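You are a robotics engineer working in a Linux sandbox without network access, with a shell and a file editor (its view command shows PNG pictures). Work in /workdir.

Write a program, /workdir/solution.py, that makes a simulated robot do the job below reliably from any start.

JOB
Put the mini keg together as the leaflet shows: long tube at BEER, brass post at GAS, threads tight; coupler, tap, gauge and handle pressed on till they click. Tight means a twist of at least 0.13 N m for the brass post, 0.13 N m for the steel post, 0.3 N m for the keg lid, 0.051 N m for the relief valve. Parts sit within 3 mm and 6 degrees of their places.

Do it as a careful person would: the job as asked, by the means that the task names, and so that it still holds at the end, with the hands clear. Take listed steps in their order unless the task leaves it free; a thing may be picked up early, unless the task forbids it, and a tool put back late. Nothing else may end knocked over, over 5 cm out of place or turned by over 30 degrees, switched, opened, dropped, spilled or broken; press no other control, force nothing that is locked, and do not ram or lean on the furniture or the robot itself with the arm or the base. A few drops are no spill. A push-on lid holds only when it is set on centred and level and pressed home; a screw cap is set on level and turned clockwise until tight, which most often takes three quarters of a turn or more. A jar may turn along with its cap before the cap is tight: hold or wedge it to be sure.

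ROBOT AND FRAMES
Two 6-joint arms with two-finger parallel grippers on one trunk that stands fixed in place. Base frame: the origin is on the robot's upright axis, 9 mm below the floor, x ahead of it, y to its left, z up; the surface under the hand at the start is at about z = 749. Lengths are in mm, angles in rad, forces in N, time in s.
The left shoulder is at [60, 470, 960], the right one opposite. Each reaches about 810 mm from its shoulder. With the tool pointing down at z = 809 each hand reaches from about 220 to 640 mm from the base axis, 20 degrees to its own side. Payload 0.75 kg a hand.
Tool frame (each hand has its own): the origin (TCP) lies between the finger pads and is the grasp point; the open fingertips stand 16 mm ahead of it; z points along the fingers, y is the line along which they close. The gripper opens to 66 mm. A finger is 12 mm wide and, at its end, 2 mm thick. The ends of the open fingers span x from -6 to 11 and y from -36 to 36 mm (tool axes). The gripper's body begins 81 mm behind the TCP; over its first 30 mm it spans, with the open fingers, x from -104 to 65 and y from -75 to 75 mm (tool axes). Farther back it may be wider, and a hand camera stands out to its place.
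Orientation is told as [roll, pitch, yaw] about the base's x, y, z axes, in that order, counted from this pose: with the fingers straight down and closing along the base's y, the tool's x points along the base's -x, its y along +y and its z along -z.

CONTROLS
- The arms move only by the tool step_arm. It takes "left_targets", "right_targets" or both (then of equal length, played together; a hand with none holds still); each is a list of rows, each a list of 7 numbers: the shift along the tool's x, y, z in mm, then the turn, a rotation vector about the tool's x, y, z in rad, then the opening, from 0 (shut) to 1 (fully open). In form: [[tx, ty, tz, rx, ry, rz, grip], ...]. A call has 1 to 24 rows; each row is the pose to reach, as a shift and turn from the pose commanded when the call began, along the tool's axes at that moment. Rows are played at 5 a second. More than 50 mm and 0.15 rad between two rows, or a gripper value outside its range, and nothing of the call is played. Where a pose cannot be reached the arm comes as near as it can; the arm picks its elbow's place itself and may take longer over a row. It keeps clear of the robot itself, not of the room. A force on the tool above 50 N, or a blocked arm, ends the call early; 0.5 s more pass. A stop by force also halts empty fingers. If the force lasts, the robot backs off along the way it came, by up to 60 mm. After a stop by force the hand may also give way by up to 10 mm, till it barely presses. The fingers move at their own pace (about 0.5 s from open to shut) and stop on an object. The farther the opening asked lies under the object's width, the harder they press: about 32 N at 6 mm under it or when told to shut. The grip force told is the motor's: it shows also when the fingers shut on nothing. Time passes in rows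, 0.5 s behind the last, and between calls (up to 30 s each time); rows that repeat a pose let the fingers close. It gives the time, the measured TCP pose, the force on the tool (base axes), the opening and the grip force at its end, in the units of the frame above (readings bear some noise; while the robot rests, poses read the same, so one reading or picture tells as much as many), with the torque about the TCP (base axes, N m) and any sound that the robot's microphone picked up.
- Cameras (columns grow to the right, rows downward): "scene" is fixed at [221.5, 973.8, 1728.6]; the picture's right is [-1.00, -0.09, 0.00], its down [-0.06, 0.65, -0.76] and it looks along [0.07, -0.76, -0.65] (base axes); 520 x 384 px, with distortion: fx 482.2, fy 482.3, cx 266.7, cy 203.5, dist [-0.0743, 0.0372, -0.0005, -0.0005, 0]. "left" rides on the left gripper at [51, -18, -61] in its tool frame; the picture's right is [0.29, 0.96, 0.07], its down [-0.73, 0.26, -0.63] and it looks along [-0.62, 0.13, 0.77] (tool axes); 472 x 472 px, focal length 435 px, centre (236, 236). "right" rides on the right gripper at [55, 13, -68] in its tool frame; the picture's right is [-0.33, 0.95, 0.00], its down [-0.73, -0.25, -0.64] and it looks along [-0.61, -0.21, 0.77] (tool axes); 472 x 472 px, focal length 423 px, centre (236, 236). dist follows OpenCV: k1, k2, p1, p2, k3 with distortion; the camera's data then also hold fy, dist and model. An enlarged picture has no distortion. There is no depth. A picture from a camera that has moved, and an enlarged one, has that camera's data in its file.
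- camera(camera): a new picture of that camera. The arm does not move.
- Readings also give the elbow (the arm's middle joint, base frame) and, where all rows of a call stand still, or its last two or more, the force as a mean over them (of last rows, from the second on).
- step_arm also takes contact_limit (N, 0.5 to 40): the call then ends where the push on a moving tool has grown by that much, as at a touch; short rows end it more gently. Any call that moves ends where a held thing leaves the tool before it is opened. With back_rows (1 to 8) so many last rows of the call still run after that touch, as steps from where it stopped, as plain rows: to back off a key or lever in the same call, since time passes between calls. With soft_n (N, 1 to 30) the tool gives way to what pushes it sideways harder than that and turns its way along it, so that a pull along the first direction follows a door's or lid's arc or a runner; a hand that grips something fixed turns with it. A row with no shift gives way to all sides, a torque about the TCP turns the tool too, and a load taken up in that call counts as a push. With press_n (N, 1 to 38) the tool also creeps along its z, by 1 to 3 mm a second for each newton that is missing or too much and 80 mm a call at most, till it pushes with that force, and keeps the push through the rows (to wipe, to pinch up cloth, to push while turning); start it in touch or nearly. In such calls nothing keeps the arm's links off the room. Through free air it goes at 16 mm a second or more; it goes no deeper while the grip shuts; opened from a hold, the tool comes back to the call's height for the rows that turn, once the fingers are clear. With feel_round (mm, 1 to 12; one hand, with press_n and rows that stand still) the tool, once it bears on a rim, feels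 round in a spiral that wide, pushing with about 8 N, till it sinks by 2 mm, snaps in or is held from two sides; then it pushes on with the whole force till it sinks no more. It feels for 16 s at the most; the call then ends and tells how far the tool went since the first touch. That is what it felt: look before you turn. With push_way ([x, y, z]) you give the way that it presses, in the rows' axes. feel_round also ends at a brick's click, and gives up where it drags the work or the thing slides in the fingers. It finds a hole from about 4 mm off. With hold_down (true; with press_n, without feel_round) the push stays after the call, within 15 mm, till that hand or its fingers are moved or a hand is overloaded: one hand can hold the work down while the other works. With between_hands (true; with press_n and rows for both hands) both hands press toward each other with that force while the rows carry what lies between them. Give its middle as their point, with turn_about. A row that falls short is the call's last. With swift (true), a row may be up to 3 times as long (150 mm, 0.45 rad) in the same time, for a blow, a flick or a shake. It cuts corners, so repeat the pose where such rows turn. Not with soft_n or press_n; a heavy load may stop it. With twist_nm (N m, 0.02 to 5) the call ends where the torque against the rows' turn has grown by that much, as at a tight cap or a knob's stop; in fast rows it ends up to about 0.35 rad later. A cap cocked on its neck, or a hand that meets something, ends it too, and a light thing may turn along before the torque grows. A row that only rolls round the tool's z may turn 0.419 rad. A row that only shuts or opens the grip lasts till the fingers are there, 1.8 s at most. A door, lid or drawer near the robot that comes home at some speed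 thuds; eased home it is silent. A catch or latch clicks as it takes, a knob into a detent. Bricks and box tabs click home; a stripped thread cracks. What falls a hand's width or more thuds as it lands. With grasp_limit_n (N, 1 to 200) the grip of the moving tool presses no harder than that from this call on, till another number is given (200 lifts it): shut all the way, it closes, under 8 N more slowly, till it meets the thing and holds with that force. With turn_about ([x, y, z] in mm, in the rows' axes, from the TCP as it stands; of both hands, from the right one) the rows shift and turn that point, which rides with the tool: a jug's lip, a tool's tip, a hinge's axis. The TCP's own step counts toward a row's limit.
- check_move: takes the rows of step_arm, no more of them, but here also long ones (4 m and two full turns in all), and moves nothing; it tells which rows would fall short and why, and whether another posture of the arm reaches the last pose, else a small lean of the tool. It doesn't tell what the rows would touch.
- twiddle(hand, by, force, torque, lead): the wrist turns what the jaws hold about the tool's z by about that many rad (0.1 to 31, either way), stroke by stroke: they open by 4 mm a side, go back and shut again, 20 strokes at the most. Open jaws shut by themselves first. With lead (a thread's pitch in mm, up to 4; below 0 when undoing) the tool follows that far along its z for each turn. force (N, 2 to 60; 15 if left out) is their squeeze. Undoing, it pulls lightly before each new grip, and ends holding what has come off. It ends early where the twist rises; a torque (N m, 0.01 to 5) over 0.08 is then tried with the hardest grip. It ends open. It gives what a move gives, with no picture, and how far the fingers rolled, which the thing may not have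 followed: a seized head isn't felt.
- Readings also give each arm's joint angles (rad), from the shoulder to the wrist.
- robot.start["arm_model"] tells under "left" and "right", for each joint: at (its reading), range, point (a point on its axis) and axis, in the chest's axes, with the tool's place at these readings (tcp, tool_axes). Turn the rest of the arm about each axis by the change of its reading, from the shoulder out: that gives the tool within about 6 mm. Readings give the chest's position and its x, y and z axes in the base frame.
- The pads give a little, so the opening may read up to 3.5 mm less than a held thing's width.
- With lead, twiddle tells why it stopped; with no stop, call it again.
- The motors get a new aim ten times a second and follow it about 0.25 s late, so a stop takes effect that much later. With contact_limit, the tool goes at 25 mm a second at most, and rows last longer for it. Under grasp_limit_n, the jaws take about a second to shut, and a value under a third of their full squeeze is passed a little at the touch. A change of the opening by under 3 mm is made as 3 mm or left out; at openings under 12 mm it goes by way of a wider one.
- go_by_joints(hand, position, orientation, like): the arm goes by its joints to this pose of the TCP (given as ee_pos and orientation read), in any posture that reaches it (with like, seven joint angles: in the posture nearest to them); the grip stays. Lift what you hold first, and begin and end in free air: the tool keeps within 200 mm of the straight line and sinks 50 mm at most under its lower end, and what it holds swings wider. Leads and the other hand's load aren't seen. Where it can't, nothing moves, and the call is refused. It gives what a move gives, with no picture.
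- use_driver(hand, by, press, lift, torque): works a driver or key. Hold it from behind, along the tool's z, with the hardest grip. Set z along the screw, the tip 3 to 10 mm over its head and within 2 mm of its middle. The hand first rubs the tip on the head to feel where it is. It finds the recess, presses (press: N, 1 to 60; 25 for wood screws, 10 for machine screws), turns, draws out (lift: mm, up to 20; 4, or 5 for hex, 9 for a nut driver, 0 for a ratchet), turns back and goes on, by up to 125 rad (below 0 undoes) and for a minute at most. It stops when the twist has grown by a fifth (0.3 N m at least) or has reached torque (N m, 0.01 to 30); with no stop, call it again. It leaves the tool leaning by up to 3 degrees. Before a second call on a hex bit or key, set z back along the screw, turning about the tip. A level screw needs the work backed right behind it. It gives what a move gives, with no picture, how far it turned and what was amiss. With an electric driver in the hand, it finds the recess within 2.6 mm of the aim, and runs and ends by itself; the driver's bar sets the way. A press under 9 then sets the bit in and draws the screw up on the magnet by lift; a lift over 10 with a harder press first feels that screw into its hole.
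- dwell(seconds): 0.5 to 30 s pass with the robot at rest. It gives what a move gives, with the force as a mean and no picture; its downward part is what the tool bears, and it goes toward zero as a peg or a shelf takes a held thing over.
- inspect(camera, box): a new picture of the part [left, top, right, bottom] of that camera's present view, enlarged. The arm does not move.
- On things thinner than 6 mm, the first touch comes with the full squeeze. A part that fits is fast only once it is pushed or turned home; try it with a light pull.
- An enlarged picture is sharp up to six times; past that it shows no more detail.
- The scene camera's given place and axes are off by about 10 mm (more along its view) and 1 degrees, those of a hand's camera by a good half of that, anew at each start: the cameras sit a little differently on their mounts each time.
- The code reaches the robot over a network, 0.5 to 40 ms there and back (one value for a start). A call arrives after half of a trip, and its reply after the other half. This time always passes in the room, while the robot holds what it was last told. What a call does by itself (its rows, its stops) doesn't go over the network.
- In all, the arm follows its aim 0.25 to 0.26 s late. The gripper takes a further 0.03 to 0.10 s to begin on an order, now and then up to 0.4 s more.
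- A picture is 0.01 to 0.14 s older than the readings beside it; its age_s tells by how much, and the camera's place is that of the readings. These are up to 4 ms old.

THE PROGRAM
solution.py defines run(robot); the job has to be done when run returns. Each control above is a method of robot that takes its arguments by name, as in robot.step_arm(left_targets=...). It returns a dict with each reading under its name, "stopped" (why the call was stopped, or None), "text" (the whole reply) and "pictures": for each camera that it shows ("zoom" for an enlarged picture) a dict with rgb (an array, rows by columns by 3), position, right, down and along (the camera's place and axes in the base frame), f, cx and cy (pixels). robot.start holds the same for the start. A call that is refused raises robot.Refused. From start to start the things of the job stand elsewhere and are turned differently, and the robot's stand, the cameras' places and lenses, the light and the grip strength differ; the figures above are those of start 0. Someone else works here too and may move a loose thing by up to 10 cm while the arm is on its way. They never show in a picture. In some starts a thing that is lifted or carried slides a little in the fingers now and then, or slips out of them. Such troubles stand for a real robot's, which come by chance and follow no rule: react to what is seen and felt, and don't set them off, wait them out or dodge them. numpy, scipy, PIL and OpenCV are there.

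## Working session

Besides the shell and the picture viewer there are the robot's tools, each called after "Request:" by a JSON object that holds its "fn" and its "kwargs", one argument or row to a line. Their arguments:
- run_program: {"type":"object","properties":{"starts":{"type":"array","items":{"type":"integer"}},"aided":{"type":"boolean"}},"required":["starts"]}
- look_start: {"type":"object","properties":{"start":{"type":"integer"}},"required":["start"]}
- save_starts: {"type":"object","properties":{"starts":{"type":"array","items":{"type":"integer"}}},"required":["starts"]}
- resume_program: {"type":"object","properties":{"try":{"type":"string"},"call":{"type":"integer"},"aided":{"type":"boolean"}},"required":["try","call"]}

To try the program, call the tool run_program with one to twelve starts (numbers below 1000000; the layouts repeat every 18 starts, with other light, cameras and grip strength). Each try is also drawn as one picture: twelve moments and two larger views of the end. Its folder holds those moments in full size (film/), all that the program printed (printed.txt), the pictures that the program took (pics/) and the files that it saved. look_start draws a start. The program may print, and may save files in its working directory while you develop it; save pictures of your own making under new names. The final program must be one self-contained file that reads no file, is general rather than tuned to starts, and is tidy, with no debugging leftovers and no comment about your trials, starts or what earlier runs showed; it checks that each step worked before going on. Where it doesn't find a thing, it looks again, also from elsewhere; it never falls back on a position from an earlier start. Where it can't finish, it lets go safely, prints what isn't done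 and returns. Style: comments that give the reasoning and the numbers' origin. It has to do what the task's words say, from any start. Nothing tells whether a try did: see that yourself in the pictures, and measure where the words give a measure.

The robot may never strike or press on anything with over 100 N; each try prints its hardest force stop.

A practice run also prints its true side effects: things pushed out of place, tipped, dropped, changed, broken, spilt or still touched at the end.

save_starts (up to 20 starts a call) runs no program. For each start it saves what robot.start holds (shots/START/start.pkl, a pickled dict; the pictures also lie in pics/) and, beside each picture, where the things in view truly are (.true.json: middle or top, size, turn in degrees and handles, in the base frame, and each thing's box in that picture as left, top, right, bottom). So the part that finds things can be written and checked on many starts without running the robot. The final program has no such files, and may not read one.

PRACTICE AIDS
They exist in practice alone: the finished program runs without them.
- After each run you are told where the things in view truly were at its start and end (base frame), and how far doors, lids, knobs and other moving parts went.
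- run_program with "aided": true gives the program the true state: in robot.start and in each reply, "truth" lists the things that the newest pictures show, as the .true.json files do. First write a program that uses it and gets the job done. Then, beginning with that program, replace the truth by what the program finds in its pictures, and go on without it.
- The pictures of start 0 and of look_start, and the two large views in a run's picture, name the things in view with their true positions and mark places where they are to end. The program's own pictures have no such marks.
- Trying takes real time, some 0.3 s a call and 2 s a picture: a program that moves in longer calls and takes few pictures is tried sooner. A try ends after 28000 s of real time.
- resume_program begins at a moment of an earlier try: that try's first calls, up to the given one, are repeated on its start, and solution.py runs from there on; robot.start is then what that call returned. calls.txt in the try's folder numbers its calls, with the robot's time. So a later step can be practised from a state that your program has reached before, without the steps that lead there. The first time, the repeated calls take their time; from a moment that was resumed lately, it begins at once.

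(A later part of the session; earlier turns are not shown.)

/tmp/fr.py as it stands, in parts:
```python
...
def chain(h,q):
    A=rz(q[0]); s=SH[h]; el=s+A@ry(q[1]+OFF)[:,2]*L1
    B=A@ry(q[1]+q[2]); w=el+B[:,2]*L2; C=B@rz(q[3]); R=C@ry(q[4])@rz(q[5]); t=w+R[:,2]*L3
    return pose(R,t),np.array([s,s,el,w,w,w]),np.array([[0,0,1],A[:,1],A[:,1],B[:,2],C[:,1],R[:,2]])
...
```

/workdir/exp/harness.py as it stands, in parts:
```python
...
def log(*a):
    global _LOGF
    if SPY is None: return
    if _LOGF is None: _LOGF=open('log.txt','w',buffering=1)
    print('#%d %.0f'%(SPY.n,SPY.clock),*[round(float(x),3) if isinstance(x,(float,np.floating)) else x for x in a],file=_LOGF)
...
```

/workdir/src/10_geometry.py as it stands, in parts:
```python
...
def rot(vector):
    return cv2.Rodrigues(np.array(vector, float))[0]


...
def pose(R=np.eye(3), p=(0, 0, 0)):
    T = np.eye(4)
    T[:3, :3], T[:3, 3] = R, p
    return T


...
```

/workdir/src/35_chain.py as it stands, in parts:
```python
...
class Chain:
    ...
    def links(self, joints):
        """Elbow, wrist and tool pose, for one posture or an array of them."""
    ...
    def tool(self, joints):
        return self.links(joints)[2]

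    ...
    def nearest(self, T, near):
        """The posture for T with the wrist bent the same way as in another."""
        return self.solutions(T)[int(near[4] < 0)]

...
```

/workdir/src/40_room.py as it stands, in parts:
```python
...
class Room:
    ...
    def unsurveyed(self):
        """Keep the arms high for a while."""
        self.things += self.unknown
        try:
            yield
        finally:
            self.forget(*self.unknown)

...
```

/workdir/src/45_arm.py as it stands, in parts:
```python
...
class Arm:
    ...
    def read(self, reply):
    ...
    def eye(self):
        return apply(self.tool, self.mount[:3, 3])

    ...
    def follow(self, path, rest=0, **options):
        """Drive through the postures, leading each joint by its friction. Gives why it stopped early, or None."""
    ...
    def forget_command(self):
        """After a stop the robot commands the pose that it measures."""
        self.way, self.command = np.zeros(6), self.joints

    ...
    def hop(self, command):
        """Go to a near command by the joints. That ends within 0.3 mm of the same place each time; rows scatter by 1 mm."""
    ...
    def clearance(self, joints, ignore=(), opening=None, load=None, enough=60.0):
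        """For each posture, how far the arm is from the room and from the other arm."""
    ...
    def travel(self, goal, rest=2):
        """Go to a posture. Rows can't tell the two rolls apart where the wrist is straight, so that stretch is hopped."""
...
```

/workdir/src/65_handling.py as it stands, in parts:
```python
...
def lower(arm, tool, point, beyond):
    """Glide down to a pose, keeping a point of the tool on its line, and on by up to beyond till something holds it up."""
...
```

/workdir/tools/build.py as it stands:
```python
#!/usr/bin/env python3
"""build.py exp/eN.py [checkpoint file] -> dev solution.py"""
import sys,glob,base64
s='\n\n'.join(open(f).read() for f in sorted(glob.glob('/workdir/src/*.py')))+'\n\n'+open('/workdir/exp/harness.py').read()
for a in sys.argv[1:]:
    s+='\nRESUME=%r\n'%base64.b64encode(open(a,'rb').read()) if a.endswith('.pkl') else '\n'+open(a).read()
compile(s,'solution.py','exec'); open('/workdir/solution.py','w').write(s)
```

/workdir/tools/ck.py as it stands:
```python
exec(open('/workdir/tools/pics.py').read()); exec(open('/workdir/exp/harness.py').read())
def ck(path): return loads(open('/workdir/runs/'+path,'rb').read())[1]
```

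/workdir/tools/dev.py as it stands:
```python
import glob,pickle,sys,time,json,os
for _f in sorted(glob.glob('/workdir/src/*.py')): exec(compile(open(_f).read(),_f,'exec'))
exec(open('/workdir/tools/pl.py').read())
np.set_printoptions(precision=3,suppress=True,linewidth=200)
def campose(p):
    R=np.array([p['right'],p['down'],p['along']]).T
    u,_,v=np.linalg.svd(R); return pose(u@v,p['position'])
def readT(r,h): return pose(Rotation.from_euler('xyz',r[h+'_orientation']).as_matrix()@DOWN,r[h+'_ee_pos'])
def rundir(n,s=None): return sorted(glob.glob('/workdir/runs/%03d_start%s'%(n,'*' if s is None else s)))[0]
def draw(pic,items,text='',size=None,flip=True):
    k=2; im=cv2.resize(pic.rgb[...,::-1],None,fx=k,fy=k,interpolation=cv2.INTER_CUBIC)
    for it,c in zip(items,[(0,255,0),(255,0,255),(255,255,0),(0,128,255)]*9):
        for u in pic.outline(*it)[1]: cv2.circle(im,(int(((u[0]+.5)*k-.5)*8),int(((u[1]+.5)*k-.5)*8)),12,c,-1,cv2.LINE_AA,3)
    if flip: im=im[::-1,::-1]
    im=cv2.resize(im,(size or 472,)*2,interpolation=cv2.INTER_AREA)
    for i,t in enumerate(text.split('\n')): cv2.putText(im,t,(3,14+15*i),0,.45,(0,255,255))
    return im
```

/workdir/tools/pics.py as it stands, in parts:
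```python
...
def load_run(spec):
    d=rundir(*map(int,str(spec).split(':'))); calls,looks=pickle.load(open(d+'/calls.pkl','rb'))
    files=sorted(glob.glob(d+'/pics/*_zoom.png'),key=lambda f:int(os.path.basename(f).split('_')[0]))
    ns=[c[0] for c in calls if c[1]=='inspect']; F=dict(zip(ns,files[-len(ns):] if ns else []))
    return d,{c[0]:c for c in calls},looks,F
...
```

```bash
cd /workdir && grep -v REFUSED runs/039*/log.txt | sed -E 's/  */ /g'
```

```text
#249 498 True [-0. -0. -0. -0. -0.1 -0. ] dT [17.56 9.48 -1.23 0.02 -0.02 0.1 ] tilt 0.021 0.021
#251 500 True [-0. -0. -0. -0. -0.2 -0. ] dT [34.13 20.64 -2.05 0.03 -0.03 0.2 ] tilt 0.043 0.009
#253 502 True [-0. -0. -0. -0. -0.3 -0. ] dT [49.55 33.38 -2.44 0.05 -0.05 0.29] tilt 0.064 0.019
#255 504 True [-0. -0. -0. -0. -0.5 -0. ] dT [76.29 63.04 -1.93 0.08 -0.08 0.49] tilt 0.106 0.004
#257 507 True [-0. -0. -0. -0. -0.7 -0. ] dT [96.73 97.29 0.26 0.11 -0.11 0.68] tilt 0.147 0.006
#259 510 True [-0. -0. -0. -0. -1. -0.] dT [113.86 154.23 6.51 0.15 -0.15 0.98] tilt 0.206 0.007
#260 512 False [ 0.11 0.03 -0.14 0.36 -0.7 -0.06] dT [150.84 146.04 69.3 0.15 -0.43 0.74] tilt 0.446 0.693
#260 512 False [ 0.36 -0.19 0.02 -0.38 -0.7 0.03] dT [174.22 328.19 92.64 -0.23 0.1 1.09] tilt 0.237 0.693
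#261 514 True [-0.04 -0.03 -0.08 -0.04 -0.7 -0.08] dT [81.61 77.24 59.89 -0.07 -0.07 0.67] tilt 0.098 0.029
#263 517 True [-0.14 -0.25 0.1 -0.18 -0.7 0.38] dT [ 0.63 65.16 103.13 0.15 -0.3 0.51] tilt 0.331 0.026
#265 520 True [ 0.47 -0.06 0.02 -0.18 -0.7 0.38] dT [214.61 392.7 21.94 0.3 -0.17 1.1 ] tilt 0.331 0.028
#266 521 False [ 0.11 -0.3 0.05 0.22 -0.7 0.33] dT [ 85.27 199.37 188.56 0.27 -0.65 0.75] tilt 0.687 0.686
#266 521 False [-0.27 -0.14 -0.02 -0.35 -0.7 0.28] dT [-49.45 -14.85 80.69 -0.01 -0.07 0.42] tilt 0.068 0.686
#267 523 True [ 0.17 -0.25 0.14 0.01 -0.7 0.2 ] dT [116.35 226.86 97.17 0.18 -0.3 0.83] tilt 0.338 0.026
#268 524 False [-0.18 -0.02 0.07 0.23 -0.7 0.24] dT [ 6.52 9.95 -6.5 0.38 -0.49 0.39] tilt 0.615 0.694
#268 524 False [-0.15 -0.32 0.14 0.29 -0.7 -0.02] dT [-16.4 73.1 155.46 0.04 -0.44 0.51] tilt 0.432 0.694
#268 524 False [-0.08 -0.35 0.06 0.18 -0.7 -0.17] dT [ 5.64 111.86 208.16 -0.21 -0.27 0.62] tilt 0.334 0.694
#268 524 False [-0.13 -0.09 0.12 0.37 -0.7 -0.01] dT [22.8 43.17 26.49 0.26 -0.43 0.47] tilt 0.495 0.694
#268 524 False [ 0.42 -0.18 0.04 -0.38 -0.7 0.34] dT [183.58 361.85 81.07 0.05 -0.06 1.09] tilt 0.075 0.694
#269 526 True [ 0.36 0. 0.06 -0.2 -0.7 -0.23] dT [198.33 320.92 -45.23 -0.14 0.26 1.14] tilt 0.277 0.019
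#270 527 False [ 0.37 -0.32 0.13 -0.27 -0.7 -0.15] dT [141.8 345.17 132.4 -0.33 0.1 1.1 ] tilt 0.329 0.692
#270 527 False [ 0.25 -0.28 -0.04 -0.4 -0.7 -0.06] dT [129.47 271.71 180.87 -0.44 0.1 0.97] tilt 0.43 0.692
#270 527 False [-0.22 -0.1 -0.05 0.18 -0.7 -0.06] dT [-13.04 -1.29 99.83 -0.01 -0.3 0.46] tilt 0.295 0.692
#271 529 True [ 0.39 -0.1 0.12 -0.13 -0.7 -0.24] dT [188.57 348.57 -1.61 -0.14 0.17 1.16] tilt 0.212 0.027
#272 530 False [ 0.5 -0.25 -0.1 -0.34 -0.7 0.21] dT [176.76 419.36 194.4 -0.2 -0.17 1.19] tilt 0.244 0.693
#272 530 False [ 0.26 -0.3 -0.05 -0.06 -0.7 -0.04] dT [124.75 282.84 216.53 -0.24 -0.22 0.96] tilt 0.318 0.693
#273 532 True [ 0.17 -0.01 0.09 -0.11 -0.7 -0.11] dT [146.77 203.11 -39.48 0.04 0.11 0.9 ] tilt 0.11 0.01
#274 534 False [-0.21 -0.27 -0.09 -0.15 -0.7 0.06] dT [-39.05 38.96 210.96 -0.26 -0.16 0.49] tilt 0.297 0.69
#275 535 True [ 0.48 -0.04 0.12 0.21 -0.7 0.33] dT [212.14 398.22 -16.7 0.62 -0.36 0.99] tilt 0.684 0.011
#277 538 True [ 0.25 -0.15 -0.17 -0.01 -0.7 -0.29] dT [159.24 260.01 183.31 -0.4 -0.09 0.96] tilt 0.392 0.025
#278 540 False [ 0.1 -0.04 -0.08 0.22 -0.7 -0.28] dT [138.04 154.57 77.44 -0.09 -0.16 0.8 ] tilt 0.181 0.688
#278 540 False [ 0.47 -0.19 -0.08 0.28 -0.7 0.19] dT [190.66 399.97 183.04 0.28 -0.59 1.11] tilt 0.616 0.688
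#278 540 False [-0.15 -0.19 -0.11 0.27 -0.7 0.38] dT [ 1.52 48.6 198.08 0.19 -0.78 0.51] tilt 0.789 0.688
#279 541 True [ 0.2 -0.07 0.01 -0.15 -0.7 0.35] dT [157.59 220.62 36.21 0.25 -0.23 0.84] tilt 0.329 0.027
#281 544 True [-0.14 0.05 0.1 -0.11 -0.7 -0.1 ] dT [ 25.14 35.39 -85.5 0.13 0.12 0.59] tilt 0.173 0.019
#283 548 True [ 0.01 -0.15 -0.19 -0.01 -0.7 -0.17] dT [ 77.69 118.97 194.6 -0.33 -0.14 0.71] tilt 0.35 0.027
```

```bash
cd /workdir && cat > exp/e30.py <<'E'
def main(robot,room):
    for a in room.arms: a.read(robot.start); a.forget_command(); a.opening=0 if a.width<30 else a.width
    a=room.arms[0]; rng=np.random.default_rng(1); e=np.eye(6); n=0
    while n<40:
        g=np.array([rng.uniform(-.9,.3),rng.uniform(-.5,.7),rng.uniform(.9,2.4),rng.uniform(-2.6,2.6),0.32,rng.uniform(-2.8,2.8)])
        with room.unsurveyed():
            if a.clearance(np.array([g,g-0.64*e[4]]),enough=100).min()<60: continue
            try: a.travel(g,0)
            except Trouble as t: log('travel',t); continue
        n+=1
        try: a.hop(a.command-0.64*e[4]); ok=True
        except Trouble: ok=False
        if ok:
            j=a.joints.copy(); st=a.follow(np.linspace(j,j+0.64*e[4],6)[1:])
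            log(ok,g.round(1),st,(a.joints-j-0.64*e[4]).round(2))
        else: log(ok,g.round(1))
E
python3 tools/build.py exp/e30.py runs/038_start18/ck_keg.pkl; grep -h "out of reach" runs/038_start2[23]/log.txt | cut -c1-700 | head -3
```

```text
#963 1275   >> step_arm None {'right hand out of reach, approached as far as the arm can': "row 1 (row 1: the arm can't take that pose from this posture; short by 0.0 mm and 0.07 rad)"}
#952 1337   >> step_arm None {'left hand out of reach, approached as far as the arm can': "row 1 (row 1: the arm can't take that pose from this posture; short by 0.0 mm and 0.07 rad)"}
#1096 1533   >> step_arm None {'right hand out of reach, approached as far as the arm can': "row 17 (row 17: the arm would meet the robot's body; short by 36.0 mm and 0.087 rad)"}
```

Request:
{"fn": "resume_program", "kwargs": {
  "try": "038_start18",
  "call": 265
}}

```text
start 18: the program ran to its end; ended at 879 s after 144 calls; force stops 0; side effects: keg beer tube is still touched; picture: runs/040_start18/film.png
truly, at the start (base frame, mm): mini keg middle [440.0, -117.0, 830.0], turned -115.0 degrees; short gas tube middle [617.0, 46.0, 772.0], turned -85.0 degrees; poppet middle [507.0, 101.0, 785.0], turned 74.0 degrees; long dip tube middle [471.0, 200.0, 825.0], turned -150.0 degrees; poppet middle [525.0, 52.0, 785.0], turned 25.0 degrees; lid seal middle [447.0, -370.0, 769.0], turned -97.0 degrees; brass post middle [279.0, 132.0, 760.0], turned -163.0 degrees; gas coupler middle [518.0, -446.0, 761.0], turned 104.0 degrees; steel post middle [264.0, 30.0, 760.0], turned 171.0 degrees; beer tap middle [270.0, -130.0, 759.0], turned 132.0 degrees; keg lid middle [285.0, 212.0, 761.0], turned 82.0 degrees; relief valve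 middle [448.0, 286.0, 758.0], turned -124.0 degrees; pressure gauge middle [558.0, -328.0, 758.0], turned 26.0 degrees; tap handle middle [383.0, -334.0, 759.0], turned 155.0 degrees; tube rack middle [499.0, 124.0, 764.0], turned -70.0 degrees; drying board middle [438.0, -436.0, 759.0], turned -97.0 degrees
truly, at the end (base frame, mm): mini keg middle [292.0, -130.0, 830.0], turned -116.0 degrees; short gas tube middle [617.0, 46.0, 772.0], turned -85.0 degrees; poppet middle [507.0, 102.0, 785.0], turned 74.0 degrees; long dip tube middle [585.0, 385.0, 1320.0], turned -53.0 degrees; poppet middle [525.0, 52.0, 785.0], turned 25.0 degrees; lid seal middle [447.0, -370.0, 769.0], turned -97.0 degrees; brass post middle [279.0, 132.0, 760.0], turned -163.0 degrees; gas coupler middle [518.0, -446.0, 761.0], turned 104.0 degrees; steel post middle [264.0, 30.0, 760.0], turned 171.0 degrees; beer tap middle [315.0, -439.0, 759.0], turned 16.0 degrees; keg lid middle [285.0, 212.0, 761.0], turned 82.0 degrees; relief valve middle [448.0, 286.0, 758.0], turned -124.0 degrees; pressure gauge middle [558.0, -328.0, 758.0], turned 26.0 degrees; tap handle middle [383.0, -334.0, 759.0], turned 155.0 degrees; drying board middle [438.0, -436.0, 759.0], turned -97.0 degrees
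calls 392 clock 878.5 cpu 2 wall 293
```

```bash
cd /workdir && grep -v "REFUSED\|>>" runs/040*/log.txt | sed -E 's/  */ /g' | cut -d' ' -f3- | cut -c1-120
```

```text
True [ 0. 0.1 1.4 1.5 0.3 -1.1] None [-0. 0. 0. 0. -0.01 -0.01]
True [-0.4 -0.3 1.5 -1.5 0.3 -1.3] None [-0. -0. 0.01 0.02 -0. -0.02]
True [ 0. -0.2 1.6 2.5 0.3 2.6] None [ 0. 0. 0. -0.04 -0.01 0.03]
True [-0. 0.1 1.3 -1.8 0.3 2.6] None [-0. 0. -0. -0.01 -0. 0.02]
True [-0.3 -0.4 1.8 1.4 0.3 0.6] None [ 0. -0. 0. -0.02 -0.01 0.02]
True [ 0.2 -0.5 1.7 -0.2 0.3 -2.5] None [-0. -0. -0. 0.03 -0.01 -0.02]
True [-0.6 -0.5 1.9 1.1 0.3 1.9] None [ 0. -0.01 0. 0.01 -0.01 -0.01]
True [-0.6 -0.2 1.9 1.6 0.3 2.6] None [-0. 0. -0. -0.01 -0. 0. ]
True [-0.1 -0.2 2.1 -1.5 0.3 1.9] None [-0. -0. 0. -0. -0.01 0. ]
True [-0.1 -0.3 1.5 -2.6 0.3 -1.3] None [-0. -0. -0. -0. -0.01 0. ]
True [-0.4 -0.4 1.8 -0.6 0.3 1.3] None [-0.01 -0. 0. 0.03 -0.01 -0.02]
True [-0.5 0.2 1.2 2.6 0.3 -1.4] None [ 0. 0. -0.01 -0.03 -0.01 0.02]
True [-0.6 -0.4 1.3 1.4 0.3 1.1] None [-0. 0. -0. 0.02 -0. -0.02]
True [-0.7 -0. 1.5 0.9 0.3 -0.2] None [ 0. 0. 0. -0. -0. -0.]
True [-0.5 -0.4 1.2 -1.1 0.3 -1. ] None [ 0.01 -0. 0. 0.01 -0. -0.01]
True [-0.8 0.1 1.2 -1.9 0.3 0. ] None [ 0. -0. 0.01 0.03 -0.01 -0.02]
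True [ 0.3 -0. 1.3 1.8 0.3 -2.1] None [ 0. -0. 0. 0.01 -0.01 -0.01]
True [-0. -0.3 1.5 -1.4 0.3 1.9] None [ 0. -0. 0. 0.04 -0.01 -0.04]
True [-0.3 -0.5 1.6 2.5 0.3 -1.2] None [ 0. -0.01 0.01 -0.03 -0.01 0.03]
True [-0. 0. 1.2 2.1 0.3 -2.7] None [-0. 0. -0. -0.01 -0.01 0.01]
True [-0.4 -0.1 1.6 -1.9 0.3 -1.6] None [ 0. -0. 0. -0.01 -0.01 0.01]
True [-0.2 -0.5 1.2 0.9 0.3 0.4] None [ 0.01 -0.01 0. 0.01 -0.01 -0.01]
True [-0. -0.2 1.1 -2.4 0.3 -1.8] None [-0. -0. 0. -0.02 -0.01 0.03]
True [-0.7 0.1 1.6 2.4 0.3 2.5] None [ 0. 0. 0. -0.03 -0.01 0.03]
True [-0.8 -0.1 1. 0.5 0.3 -1.3] None [ 0. -0. 0.01 0.02 -0. -0.02]
True [-0.6 -0.2 1. 1.3 0.3 0.8] None [ 0. -0. -0. 0.06 -0.01 -0.07]
True [-0.2 -0.5 1.5 1. 0.3 -1.9] None [-0. -0. 0.01 0.05 0. -0.06]
True [-0.4 -0.5 1. -1.5 0.3 -0.5] None [ 0.01 -0.01 0.01 0.01 0.01 -0.02]
True [-0.8 -0.4 2.3 1.3 0.3 -0.9] None [ 0. 0. 0. 0.02 -0.01 -0.03]
True [-0.7 -0. 1.4 1.9 0.3 -0.5] None [ 0. 0. -0. -0.04 -0.01 0.04]
True [-0.3 -0.4 1.8 0.6 0.3 -2.6] None [-0. -0. 0. 0.02 -0. -0.01]
True [-0.7 -0.5 1. 2.4 0.3 0.8] None [-0.03 -0. 0. -0.01 0. 0.02]
True [-0.6 0.2 1.7 -0. 0.3 -0.4] None [-0. -0. -0. -0. 0. -0.]
True [ 0.1 -0.4 2.1 1.6 0.3 2.4] None [ 0. -0. -0. -0.05 -0.01 0.05]
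True [-0.1 -0.3 1.6 -0.3 0.3 0.7] None [-0. 0. 0. 0.04 -0.01 -0.03]
True [-0.3 -0. 1.8 -1.3 0.3 -2.2] None [-0. 0. -0. 0. -0.01 0. ]
True [-0.6 -0.1 1.7 -0.5 0.3 -0.8] None [ 0. -0. -0.01 0.03 0. -0.02]
True [ 0.3 -0.3 1.8 -2.4 0.3 -2.3] None [-0.01 0. 0. -0.01 -0.02 0.01]
True [-0.1 0. 1.5 1.1 0.3 -1.1] None [ 0. 0. -0. 0.01 -0.01 -0.01]
True [-0.3 -0.2 1.5 0.2 0.3 -1.9] None [-0.01 -0. -0. 0.03 -0. -0.03]
```

```bash
cd /workdir && cat > /tmp/t.py <<'E'
exec(open('/workdir/tools/ck2.py').read())
np.set_printoptions(precision=2)
s=23
room=ck('038_start%d/ck_p7.pkl'%s); d,C,looks,F=load_run('38:%d'%s)
for k in range(1090,1099):
    if 'left_ee_pos' not in C[k][3]: continue
    a=room.arms[1]; j0=a.joints.copy()
    for b in room.arms: b.read(C[k][3])
    print(k,C[k][1],*[(b.joints,b.tool[:3,3].round()) for b in room.arms])
    if k==1096:
        T0=a.ideal.tool(j0)
        for i,r in enumerate(C[k][2]['right_targets']):
            j=a.ideal.nearest(T0@pose(rot(r[3:6]),r[:3]),j0); e,w,T=a.chain.links(j)
            if i>12: print('   ',i+1,j,e.round(),w.round(),T[:3,3].round(),a.clearance(j))
        print(C[k][3]['text'][:900])
E
python3 /tmp/t.py | sed 's/array//g; s/  */ /g'
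```

```text
1090 go_by_joints (([-0.91, 0.25, 1.66, -0.03, 1.2 , -2.4 ]), ([314., 143., 936.])) (([ 0.14, -0.55, 2.01, 0. , 1.3 , -0. ]), ([ 326., -427., 1099.]))
1091 step_arm (([-0.91, 0.25, 1.66, -0.03, 1.2 , -2.37]), ([314., 143., 935.])) (([ 0.14, -0.55, 2.01, 0. , 1.3 , -0. ]), ([ 326., -427., 1099.]))
1092 step_arm (([-0.91, 0.22, 1.6 , -0.03, 1.29, -2.36]), ([314., 144., 966.])) (([ 0.14, -0.55, 2.01, 0. , 1.3 , -0. ]), ([ 326., -427., 1099.]))
1093 step_arm (([-1.08, 0.23, 1.49, 0.14, 1.23, -2.49]), ([302., 84., 998.])) (([ 0.14, -0.55, 2.01, 0. , 1.3 , -0. ]), ([ 326., -427., 1099.]))
1094 step_arm (([-1.08, 0.23, 1.49, 0.14, 1.23, -2.49]), ([302., 84., 998.])) (([ 0.82, -0.41, 1.65, 1.09, 0.28, 0.21]), ([ 307., -137., 1395.]))
1095 go_by_joints (([-1.08, 0.23, 1.49, 0.14, 1.23, -2.49]), ([302., 84., 998.])) (([ 1.22, -0.17, 1.37, 1.46, -0.3 , 0.26]), ([ 279., -54., 1446.]))
1096 step_arm (([-1.08, 0.23, 1.5 , 0.14, 1.22, -2.49]), ([302., 84., 998.])) (([ 2.08, 0.41, 0.73, 2.37, -1.6 , 0.36]), ([ -68., 34., 1197.]))
 14 [ 1.97 0.32 0.85 2.26 -1.43 0.36] [ 1. -331. 1226.] [-107. -77. 1344.] [ 2. 51. 1236.] [60.]
 15 [ 2.02 0.35 0.82 2.32 -1.5 0.37] [ -11. -326. 1221.] [-132. -79. 1339.] [ -32. 43. 1216.] [60.]
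 16 [ 2.08 0.38 0.78 2.38 -1.58 0.37] [ -22. -323. 1216.] [-157. -82. 1334.] [ -65. 31. 1198.] [60.]
 17 [ 2.13 0.42 0.75 2.43 -1.66 0.38] [ -35. -320. 1210.] [-182. -87. 1329.] [ -98. 16. 1180.] [60.]
 18 [ 2.19 0.45 0.71 2.49 -1.74 0.39] [ -47. -319. 1204.] [-207. -95. 1324.] [-131. -2. 1163.] [60.]
 19 [ 2.14 0.5 0.71 2.41 -1.69 0.38] [ -46. -304. 1194.] [-198. -68. 1301.] [-105. 26. 1150.] [60.]
 20 [ 2.1 0.55 0.71 2.34 -1.65 0.38] [ -45. -290. 1184.] [-189. -43. 1277.] [ -81. 50. 1136.] [60.]
 21 [ 2.05 0.6 0.71 2.27 -1.61 0.38] [ -42. -276. 1174.] [-177. -20. 1252.] [ -56. 72. 1122.] [60.]
 22 [ 2.01 0.65 0.71 2.19 -1.57 0.38] [ -38. -262. 1163.] [-164. 3. 1226.] [ -30. 92. 1109.] [60.]
 23 [ 1.97 0.7 0.71 2.12 -1.53 0.38] [ -33. -249. 1151.] [-149. 23. 1200.] [ -3. 111. 1095.] [60.]
 24 [ 1.93 0.75 0.71 2.05 -1.49 0.38] [ -27. -237. 1139.] [-131. 42. 1174.] [ 24. 127. 1081.] [60.]
clock: 1533.2
left_ee_pos: [299.6, 75.2, 999.8]
left_orientation: [-0.23, 0.066, 1.363]
left_contact_force: [-3.1, 4.4, -1.8]
left_torque: [0.13, 0.1, 0.05]
left_grip_width: 66.0
left_grasp_force: 0.1
left_joint angles: [1.084, 0.225, 0.0, 1.496, -0.143, 1.223, 2.489]
left_elbow: [119.0, 358.9, 1238.9]
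right_ee_pos: [-64.1, 35.4, 1200.3]
right_orientation: [0.606, 0.626, -1.402]
right_contact_force: [3.4, -7.0, -4.2]
right_torque: [0.12, 0.02, 0.07]
right_grip_width: 66.0
right_grasp_force: 0.1
right_joint angles: [2.082, 0.412, 0.0, 0.74, 2.368, -1.6, 0.36]
right_elbow: [-26.0, -318.1, 1211.0]
right hand out of reach, approached as far as the arm can: row 17 (row 17: the arm would meet the robot's body; short by 36.0 mm and 0.087 rad)
right joints allow a turn about the tool's z of: [0.175, -2.618]
chest position: [-0.1, 0.1, 960.0]
chest axes: [[1.0, 0.0, 0.0], [0.0, 1.0, 0.0], [0.0, 0
1097 step_arm (([-1.08, 0.23, 1.5 , 0.14, 1.22, -2.49]), ([302., 84., 998.])) (([ 1.2 , -0.04, 1.32, 1.27, -0.28, 0.23]), ([ 300., -9., 1417.]))
1098 go_by_joints (([-1.08, 0.23, 1.49, 0.14, 1.22, -2.49]), ([302., 84., 998.])) (([ 0.81, -0.22, 1.56, 0.83, 0.3 , 0.11]), ([ 359., -90., 1339.]))
```

```bash
cd /workdir; tools/L 038 27 280 375 | grep -v " aim\| keg "; echo; tools/L 038 29 220 340 | grep -v " aim\| keg " | awk 'NR<22 || NR>58'
```

```text
#282 examine long tube 0.75 [0.56 0.75 0.99] [0.07 -0.13 -0.09] [0.00 0. 1.]
#282 plan long tube left 2.09 True tilt 0.87 7.93 [372.49 -124.46 792.62] 1.0
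#285 relook 0.72 69.75 [0.11 0.05 -0.13 0.00 0.00 0.]
#290 in [-0.85 0.11 0.11]
#291 squeeze long tube 6.3 7.93 [0.22 0.05 -1.40]
#294 TROUBLE the left arm was refused a move: it found no way there; nothing moved 
#298 plan long tube left 1.29 True tilt 0.87 6.3 [372.27 -124.71 792.62] 1.0
#305 in hand 0.72 76.59 0.8 [0.79 0.25 -0.22 0.00 -0.00 -0.] [61.03 0.15 24.54]
#305 sits [2.00 24.54 0.01 -1.31]
#319 in hand 0.72 83.00 0.8 [-0.19 0.03 0.06 -0.00 0.00 -0.] [62.72 0.11 14.17]
#319 sits [0.13 14.17 0.00 -1.30]
#320 lower [-0.50 0.23 115.49] 113.43 [6.2 -8.1 1.3]
#321 lower [0.32 -0.58 113.83] 108.43 [5.1 -5.9 1.4]
#325 in hand 0.82 78.59 0.8 [-0.62 0.04 -0.01 -0. 0.00 0.] [63.05 -0.51 9.77]
#325 sits [0.59 9.77 0.00 -1.30]
#330 in hand 0.71 79.20 0.8 [0.37 0.17 0.00 0.00 -0.00 -0.] [62.25 2.15 20.52]
#330 sits [2.34 20.52 0.00 -1.30]
#342 in hand 0.74 80.61 0.8 [1.36 0.19 0.00 0.00 -0.01 -0.] [63.06 1.21 13.87]
#342 sits [1.33 13.87 0.01 -1.31]
#354 in hand 0.70 82.39 0.8 [-1.23 -0.24 0.00 -0.00 0.01 0.] [62.17 -1.02 13.71]
#354 sits [1.28 13.71 0.00 -1.30]
#368 in hand 0.74 82.40 0.8 [-0.15 0.03 0.00 0. 0.00 0.] [62.88 -0.36 14.63]
#368 sits [0.39 14.63 0.00 -1.31]
#369 lower [-0.45 -0.22 114.82] 113.91 [6. -8.8 2.]
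#370 lower [0.02 -0.29 110.10] 108.91 [5.6 -7.8 1.1]
#371 lower [0.22 -0.03 107.09] 103.91 [5.3 -8.1 0.7]
#372 lower [0.06 0.47 103.83] 101.91 [6.1 -7.3 0.6]
#373 lower [0.07 0.58 99.51] 96.91 [4.8 -7.2 0.7]
#374 lower [0.43 -0.40 99.85] 94.91 [3.9 -6.3 0.9]
#375 lower [0.18 0.6 94.88] 92.91 [6.1 -6.9 0.9]

#221 examine long tube 0.88 [0.64 0.89 0.98] [0.12 -0.38 -0.43] [-0. -0.00 1.]
#221 plan long tube left 2.03 True tilt 1.04 7.77 [376.39 -97.52 775.68] 1.0
#223 relook 0.83 63.51 [0.12 0.00 -0.00 -0.00 -0.00 0.]
#230 in [-0.45 0.27 -0.22]
#231 squeeze long tube 6.5 7.77 [0.59 -0.18 -0.21]
#240 in hand 0.75 32.79 0.8 [0.44 -1.40 1.1 -0.00 -0.00 0.] [62.68 0.29 25.30]
#240 sits [0.23 25.30 0.00 2.35]
#254 in hand 0.74 35.92 0.8 [-0.01 0.65 -3.46 0.00 0.00 0.00] [61.91 -0.09 10.65]
#254 sits [0.91 10.65 0.00 2.35]
#259 in hand 0.64 34.04 0.8 [1.50 1.43 2.71 0.01 -0.00 -0.] [59.67 -1.66 21.14]
#259 sits [3.85 21.14 0.02 2.35]
#267 in hand 0.78 40.51 0.8 [-1.18 -1.74 -2.24 -0.01 0.00 -0.00] [64.31 -0.94 11.85]
#267 sits [1.84 11.85 0.01 2.36]
#281 in hand 0.72 35.89 0.8 [-0.13 -0.01 -2.90 -0. 0. -0.] [62.90 -0.07 11.05]
#281 sits [0.13 11.05 0.00 2.36]
#286 in hand 0.66 32.09 0.8 [1.06 2.25 4.97 0.01 -0.00 0.] [61.50 -1.36 23.27]
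#286 sits [2.13 23.27 0.01 2.35]
#300 in hand 0.78 38.98 0.8 [-0.93 -2.00 0.70 -0.01 0.00 -0.00] [64.74 -0.63 14.40]
#300 sits [2.14 14.40 0.01 2.35]
#312 in hand 0.76 38.91 0.8 [0.14 -0.11 -0.15 -0.00 -0.00 0.] [62.83 0.10 13.87]
#312 sits [0.12 13.87 0.00 2.35]
```

```bash
cd /workdir && tools/L 038 27 375 420 | grep -v " keg " | cut -c1-90; echo; tools/L 038 27 305 368 | grep aim | tr '\n' ' '; echo; tools/L 038 29 312 345 | grep -v " aim\| keg " | cut -c1-100
```

```text
#375 lower [0.18 0.6 94.88] 92.91 [6.1 -6.9 0.9]
#376 lower [0.66 -0.96 81.48] 72.91 [4.8 -5.6 1.2]
#380 in hand 0.76 76.64 0.8 [-0.69 0.35 -0.00 0.00 0.00 0.] [63.26 -0.34 -21.13]
#380 sits [0.33 -21.13 0.00 -1.30]
#385 in hand 0.72 79.55 0.8 [1.19 -0.04 0.00 0.00 -0.01 -0.] [62.51 0.91 19.6]
#385 sits [1.04 19.6 0.00 -1.30]
#387 aim [0.69 1.14 -3.75]
#389 aim [0.05 -0.37 0.58]
#391 aim [-0.16 0.24 -0.28]
#395 in hand 0.69 80.63 0.8 [1.13 0.31 0.00 0. -0.01 -0.] [62.88 1.06 13.79]
#395 sits [1.14 13.79 0.01 -1.30]
#397 aim [0.22 1.24 -3.23]
#399 aim [0.25 -0.46 -0.86]
#401 aim [-0.10 -0.05 0.32]
#405 in hand 0.73 82.44 0.8 [-1.45 -0.58 0.01 -0.00 0.01 0.] [62.49 -1.58 14.38]
#405 sits [1.73 14.38 0.01 -1.31]
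#407 aim [0.60 0.73 -3.14]
#409 aim [-0.03 0.40 -0.69]
#411 aim [-0.56 0.53 -0.53]
#413 aim [0.03 -0.82 0.57]
#415 aim [0.84 0.82 -0.39]
#419 in hand 0.73 81.98 0.8 [0.10 0.37 -0.01 0.00 -0.00 -0.] [62.35 1.30 13.67]
#419 sits [1.46 13.67 0.00 -1.30]
#419 TROUBLE the long tube does not go on 

#307 aim [1.00 1.17 -3.54] #309 aim [-0.44 -0.48 -0.59] #311 aim [0.14 1.13 -1.81] #313 aim [-0.19 -0.43 1.06] #315 aim [0.31 0.12 0.05] #332 aim [1.04 1.11 -3.08] #334 aim [-0.93 -0.53 -0.76] #336 aim [-0.13 0.52 -0.67] #338 aim [-0.14 0.30 -0.20] #344 aim [0.93 1.47 -3.41] #346 aim [0.10 -0.18 -1.44] #348 aim [-0.24 -0.45 0.57] #350 aim [-0.00 0.21 -0.37] #356 aim [0.90 1.10 -3.01] #358 aim [-0.25 -0.79 -0.82] #360 aim [0.92 1.12 -1.17] #362 aim [-0.46 0.25 -0.08] #364 aim [-0.03 -0.27 0.58] 
#312 in hand 0.76 38.91 0.8 [0.14 -0.11 -0.15 -0.00 -0.00 0.] [62.83 0.10 13.87]
#312 sits [0.12 13.87 0.00 2.35]
#313 lower [-0.28 -0.53 110.28] 110.82 [1. -1.7 2.4]
#314 lower [-0.37 0.44 105.53] 105.28 [0.3 -2.5 1.9]
#315 lower [-0.42 -0.04 100.09] 100.28 [-0.2 -1.5 1.5]
#316 lower [-0.11 -0.1 94.28] 95.09 [1.1 -1.5 1.8]
#317 lower [0.18 -0.40 88.98] 89.28 [0.3 -0.6 2.1]
#318 lower [-0.13 -0.50 68.65] 68.98 [1.2 -1.3 1.5]
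#319 lower [-0.54 0.14 49.12] 48.65 [0.1 -1.5 1.1]
#320 lower [-0.13 -0.02 28.36] 28.65 [0.3 -2. 1.2]
#321 lower [-0.23 0.17 8.17] 8.36 [0.6 -0.9 1.5]
#322 lower [0.55 -0.42 -0.30] 0.0 [-0.5 -0.4 1.8]
#326 in hand 0.67 91.07 0.98 [-0.74 0.46 -0.54 0.00 0.00 -0.] [62.70 0.12 -99.83]
#326 sits [0.52 -99.83 0.00 2.35]
#336 on seat long tube 0.39 71.96 0.92 [3.34 -128.57 0.02 2.35]
#336 TROUBLE the long tube does not sit on its seat 
#341 stand [380. -30. 877.27] 0.26 3.85 2.86 ['long tube']
#341 TROUBLE no grasp brings the long tube to its place 
#343 stand [380. -30. 877.27] 0.26 3.85 2.84 ['long tube']
```

```bash
cd /workdir && cat > tools/jt.py <<'E'
"""jt.py RUN:start a b: joints, joints-like, force per call"""
exec(open('/workdir/tools/ck2.py').read())
r,s=sys.argv[1].split(':'); d,C,looks,F=load_run(sys.argv[1]); room=ck(sorted(glob.glob('/workdir/runs/*_start%s/ck_cal.pkl'%s))[-1][14:])
for k in range(int(sys.argv[2]),int(sys.argv[3])+1):
    if k not in C or 'left_ee_pos' not in C[k][3]: continue
    for b in room.arms: b.read(C[k][3])
    arg=C[k][2]
    if C[k][1]=='go_by_joints':
        a=room.arms[arg['hand']=='right']; like=np.delete(arg['like'],2)*a.signs
        print(k,'hop',a.side[0],a.joints.round(2),((a.joints-like)*1e3).round().astype(int),a.tool[:3,3].round(1),a.force,a.width)
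    elif C[k][1]=='step_arm':
        a=room.arms['right_targets' in arg]; print(k,'rows',a.side[0],a.joints.round(2),a.tool[:3,3].round(1),a.force,a.width)
E
python3 tools/jt.py 38:27 331 376 | sed 's/  */ /g' | awk 'NR%2==0 || NR>26'
```

```text
332 hop l [-0.94 0.65 0.89 -0.62 0.88 0.78] [-2 53 -4 9 9 -4] [ 373. -117.2 1043.8] [ 6.1 -8.6 1.3] 6.6
334 hop l [-0.94 0.65 0.89 -0.63 0.88 0.78] [-3 54 -4 9 8 -5] [ 371.3 -117.9 1046.1] [ 5.5 -8.3 0.8] 6.6
336 hop l [-0.94 0.64 0.89 -0.63 0.88 0.78] [-3 54 -2 9 8 -5] [ 372.2 -117. 1046.2] [ 4.7 -7.8 0.9] 6.6
338 hop l [-0.94 0.64 0.89 -0.63 0.88 0.78] [-2 54 -4 7 11 -3] [ 372.2 -117.1 1046.6] [ 5.5 -8.3 1.9] 6.6
344 hop l [-0.94 0.66 0.88 -0.63 0.9 0.77] [-3 54 -6 12 11 -7] [ 373.2 -117.2 1043.5] [ 6.1 -7.6 1.4] 6.6
346 hop l [-0.94 0.65 0.88 -0.64 0.89 0.78] [ -2 59 -10 10 13 -7] [ 372.9 -117.6 1045.4] [ 3.5 -6.1 0.6] 6.6
348 hop l [-0.94 0.65 0.89 -0.64 0.89 0.78] [-1 57 -8 7 12 -6] [ 372.5 -117.3 1047.4] [ 5.7 -6.1 0.3] 6.6
350 hop l [-0.94 0.64 0.89 -0.64 0.88 0.78] [-2 53 0 8 6 -1] [ 371.9 -117. 1046.5] [ 5.8 -8.8 0.9] 6.6
356 hop l [-0.94 0.65 0.88 -0.62 0.89 0.77] [-2 54 -6 9 10 -8] [ 373.3 -117.2 1043.9] [ 5.7 -7.1 0.5] 6.6
358 hop l [-0.94 0.65 0.89 -0.63 0.88 0.79] [-1 55 -3 2 7 1] [ 371.9 -117.7 1046. ] [ 5.7 -8.2 1.2] 6.6
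360 hop l [-0.94 0.65 0.89 -0.62 0.88 0.78] [-1 56 -6 11 11 -5] [ 372.8 -116.9 1045.7] [ 5.4 -7.3 -0.9] 6.6
362 hop l [-0.94 0.64 0.89 -0.63 0.88 0.78] [-2 54 -3 10 10 -3] [ 371.6 -117.2 1046.8] [ 4.6 -7.4 0.5] 6.6
364 hop l [-0.94 0.65 0.89 -0.63 0.88 0.78] [-1 55 -5 6 10 0] [ 372.2 -117.3 1047.4] [ 6. -8. 2.4] 6.6
369 hop l [-0.94 0.64 0.91 -0.64 0.87 0.79] [-2 54 -5 6 11 -2] [ 372. -117.2 1043.3] [ 6. -8.8 2. ] 6.6
370 hop l [-0.94 0.64 0.92 -0.65 0.85 0.81] [-1 53 -4 3 10 3] [ 372.3 -117.1 1038.6] [ 5.6 -7.8 1.1] 6.6
371 hop l [-0.94 0.64 0.94 -0.66 0.85 0.82] [ 0 52 -7 4 15 2] [ 372.4 -116.7 1035.6] [ 5.3 -8.1 0.7] 6.6
372 hop l [-0.94 0.64 0.95 -0.65 0.84 0.82] [-1 52 -4 7 12 -5] [ 372.6 -116.5 1032.3] [ 6.1 -7.3 0.6] 6.6
373 hop l [-0.94 0.64 0.96 -0.66 0.83 0.83] [ 0 52 -6 7 15 -3] [ 372.5 -116.4 1028. ] [ 4.8 -7.2 0.7] 6.6
374 hop l [-0.94 0.64 0.96 -0.67 0.82 0.83] [ 0 49 -7 6 14 -4] [ 372.6 -116.8 1028.3] [ 3.9 -6.3 0.9] 6.6
375 hop l [-0.94 0.64 0.98 -0.67 0.81 0.83] [ 0 51 -2 8 10 -10] [ 373.1 -116.2 1023.4] [ 6.1 -6.9 0.9] 6.6
376 hop l [-0.94 0.64 1.03 -0.7 0.76 0.89] [ 0 42 -5 6 11 -6] [ 372.6 -116.6 1009.9] [ 4.8 -5.6 1.2] 6.6
```

```bash
cd /workdir
python3 tools/pics.py 38:29 4 330 333-336 -o && cp /tmp/m.png /tmp/m1.png; tools/L 038 21 440 490 | grep -v " keg " | cut -c1-120
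```

```text
4
#441 aim [0.75 -0.16 1.23]
#443 aim [0.25 -0.29 0.33]
#445 aim [-0.35 0.01 -0.07]
#449 in hand 0.61 115.59 0.90 [0.00 0.03 -0.44 0. 0.00 0.] [62.66 0.34 15.30]
#449 sits [0.43 15.30 0.00 -1.83]
#450 lower [-0.63 0.07 3.03] 3.77 [1.1 -1.1 1.7]
#451 lower [-0.38 -0.11 -0.47] 0.0 [1.3 -2.1 2.2]
#452 lower [0.22 -0.82 -1.13] -2.47 [0.6 -0.7 8.8]
#453 lower [0.44 -1.05 -1.13] -4.47 [-0.3 0. 14.2]
#457 in hand 0.4 75.30 0.12 [0.97 -1.05 -10.48 -0.00 -0.00 -0.00] [61.91 -2.13 -2.82]
#457 sits [2.50 -2.82 0.01 -1.83]
#462 in hand 0.61 127.59 0.9 [-0.90 1.10 10.74 0.00 0.00 0.00] [61.49 -1.67 32.62]
#462 sits [2.13 32.62 0.01 -1.82]
#464 aim [1.23 -0.36 1.43]
#466 aim [0.17 -0.24 -0.48]
#470 in hand 0.63 114.83 0.90 [-0.06 0.05 -0.06 -0.00 0.00 0.] [62.90 -0.09 15.27]
#470 sits [0.14 15.27 0.00 -1.83]
#471 lower [-0.34 0.02 3.23] 3.74 [1.5 -1.2 2.4]
#472 lower [-0.33 -0.13 -0.34] 0.0 [1.2 -0.4 1.7]
#473 lower [0.37 -0.84 -0.91] -2.34 [2.1 -2.1 11.9]
#474 lower [0.52 -1.06 -0.91] -4.34 [0.7 -1.2 14.1]
#478 in hand 0.56 65.84 0.90 [0.13 -0.13 0.47 -0.00 -0.01 -0.] [62.12 -1.14 7.10]
#478 sits [1.40 7.10 0.01 -1.83]
#481 >> step_arm None {'heard': 'thud'}
#488 on seat poppet 0.0 0 0.20 [1.40 7.10 0.01 -1.83]
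#488 TROUBLE the poppet does not sit on its seat 
```

View /tmp/m1.png

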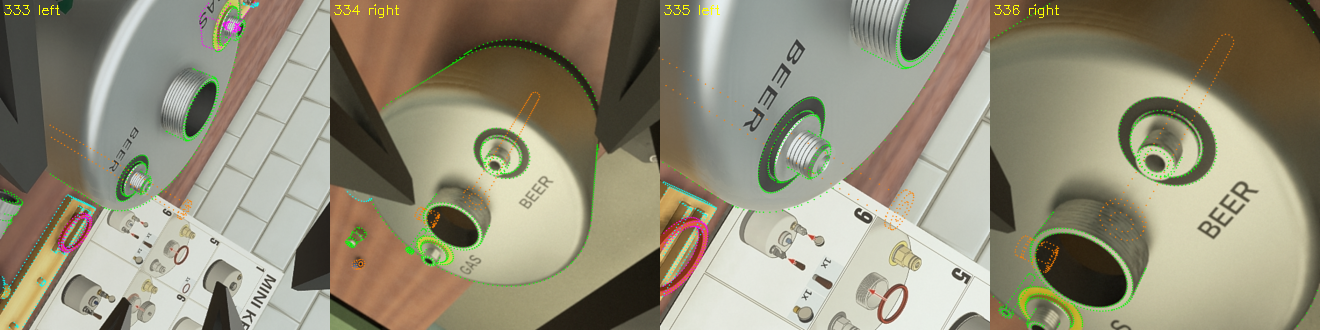

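```bash
cd /workdir && tools/L 038 26 520 548 | grep -v " keg \| aim" | cut -c1-120; python3 tools/jt.py 38:26 528 540 | sed 's/  */ /g'; python3 tools/jt.py 38:21 474 482 | sed 's/  */ /g'; grep -h -B9 "on seat poppet" runs/038*/log.txt | grep -c . ; for d in runs/038*; do grep -h "lower\|=====" $d/log.txt | awk '/=====/{if(l)print n,l; n=$4; l=""; next}{l=$0}' | grep "^poppet" | sed -E 's/  */ /g' | cut -d' ' -f5- ; done
```

```text
#522 in hand 0.68 127.75 0.96 [0.53 0.18 1.19 -0.00 -0.00 -0.] [63.50 0.26 17.37]
#522 sits [0.78 17.37 0.00 0.00]
#530 in hand 0.67 124.25 0.96 [0.15 0.21 0.06 0.00 -0.00 -0.] [62.76 0.42 16.10]
#530 sits [0.43 16.10 0.00 -0.00]
#531 lower [-0.17 0.35 3.29] 3.76 [-0.3 -0.7 1.9]
#532 lower [0.21 -0.92 0.92] 0.0 [1.4 1.6 6.8]
#533 lower [0.28 -1.21 0.80] -2.0 [2.9 1.3 12.3]
#537 in hand 0.65 91.58 0.93 [-0.60 -0.17 -1.26 0.01 0.00 0.] [62.29 -0.97 7.05]
#537 sits [1.09 7.05 0.00 0.00]
#547 on seat poppet 0.0 0 0.37 [1.09 7.05 0.00 0.00]
#547 TROUBLE the poppet does not sit on its seat 
531 hop l [-0.84 0.72 1.19 -0.98 0.98 -1.73] [ 4 7 -6 9 12 -1] [358.8 -67.1 910.5] [-0.3 -0.7 1.9] 9.5
532 hop l [-0.84 0.72 1.19 -0.99 0.97 -1.73] [ 3 7 -7 4 8 -4] [359.1 -68.3 908. ] [1.4 1.6 6.8] 9.5
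533 hop l [-0.84 0.72 1.2 -1. 0.97 -1.71] [ 5 5 -4 -10 5 2] [359.3 -68.3 907.8] [ 2.9 1.3 12.3] 9.5
538 rows l [-0.83 0.72 1.2 -1. 0.97 -1.71] [359.3 -68.3 907.8] [ 0.8 -0.4 8. ] 9.9
539 rows l [-0.84 0.72 1.21 -1. 0.96 -1.71] [358.7 -66.4 903. ] [-2. 3.6 2. ] 12.2
540 rows l [-0.84 0.73 1.21 -0.99 0.96 -1.71] [357.8 -66. 900.7] [-4.3 3.8 0.2] 21.2
474 hop l [-0.84 0.44 1.34 0.02 1.22 -0.43] [ 3 1 -8 -4 3 8] [402.8 98. 945.8] [ 0.7 -1.2 14.1] 10.7
479 rows l [-0.84 0.44 1.34 0.02 1.22 -0.43] [402.9 98. 945.8] [ 1.8 -1.8 13.9] 10.9
480 rows l [-0.84 0.44 1.34 0.02 1.22 -0.43] [402. 98.9 940.2] [ 2.6 -1.2 3.6] 13.0
481 rows l [-0.84 0.45 1.35 0.03 1.22 -0.43] [401.2 99.4 938.9] [ 1.6 -1.5 1.3] 22.9
482 rows l [-0.85 0.4 1.29 0.02 1.32 -0.43] [393.5 101.1 977.1] [ 0.1 0.5 -2.9] 22.9
373
[ 0.587 -1.279 -0.546] -4.793 [ 1.9 -1.2 15.2]
[ 0.824 -1.066 -0.478] -4.395 [ 3.4 -1. 10.8]
[ 0.276 -1.519 -1.136] -4.452 [ 2.7 -0.9 12.8]
[ 0.068 -1.114 -0.975] -4.289 [ 2.1 -2.4 13.6]
[-0.796 -0.843 -0.618] -4.492 [-0.9 1.6 5. ]
[-0.23 -1.107 -0.574] -4.068 [-0.3 0.6 16.3]
[-0.223 -1.22 -0.294] -4.357 [ 2. -1. 15.]
[ 0.802 -0.943 0.425] -3.821 [ 1.6 -0.8 10.7]
[ 0.526 -1.311 0.323] -4.0 [ 2.8 -2.7 14.9]
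[-0.448 -0.87 0.656] -2.0 [1.1 1. 4.4]
[ 0.099 -0.891 -0.225] -4.52 [-1.1 0.4 5.1]
[-0.15 -0.931 -0.34 ] -4.0 [-0.6 0.2 4.4]
[ 1.104 -0.119 -1.327] -4.035 [-0.7 -2.6 4.3]
```

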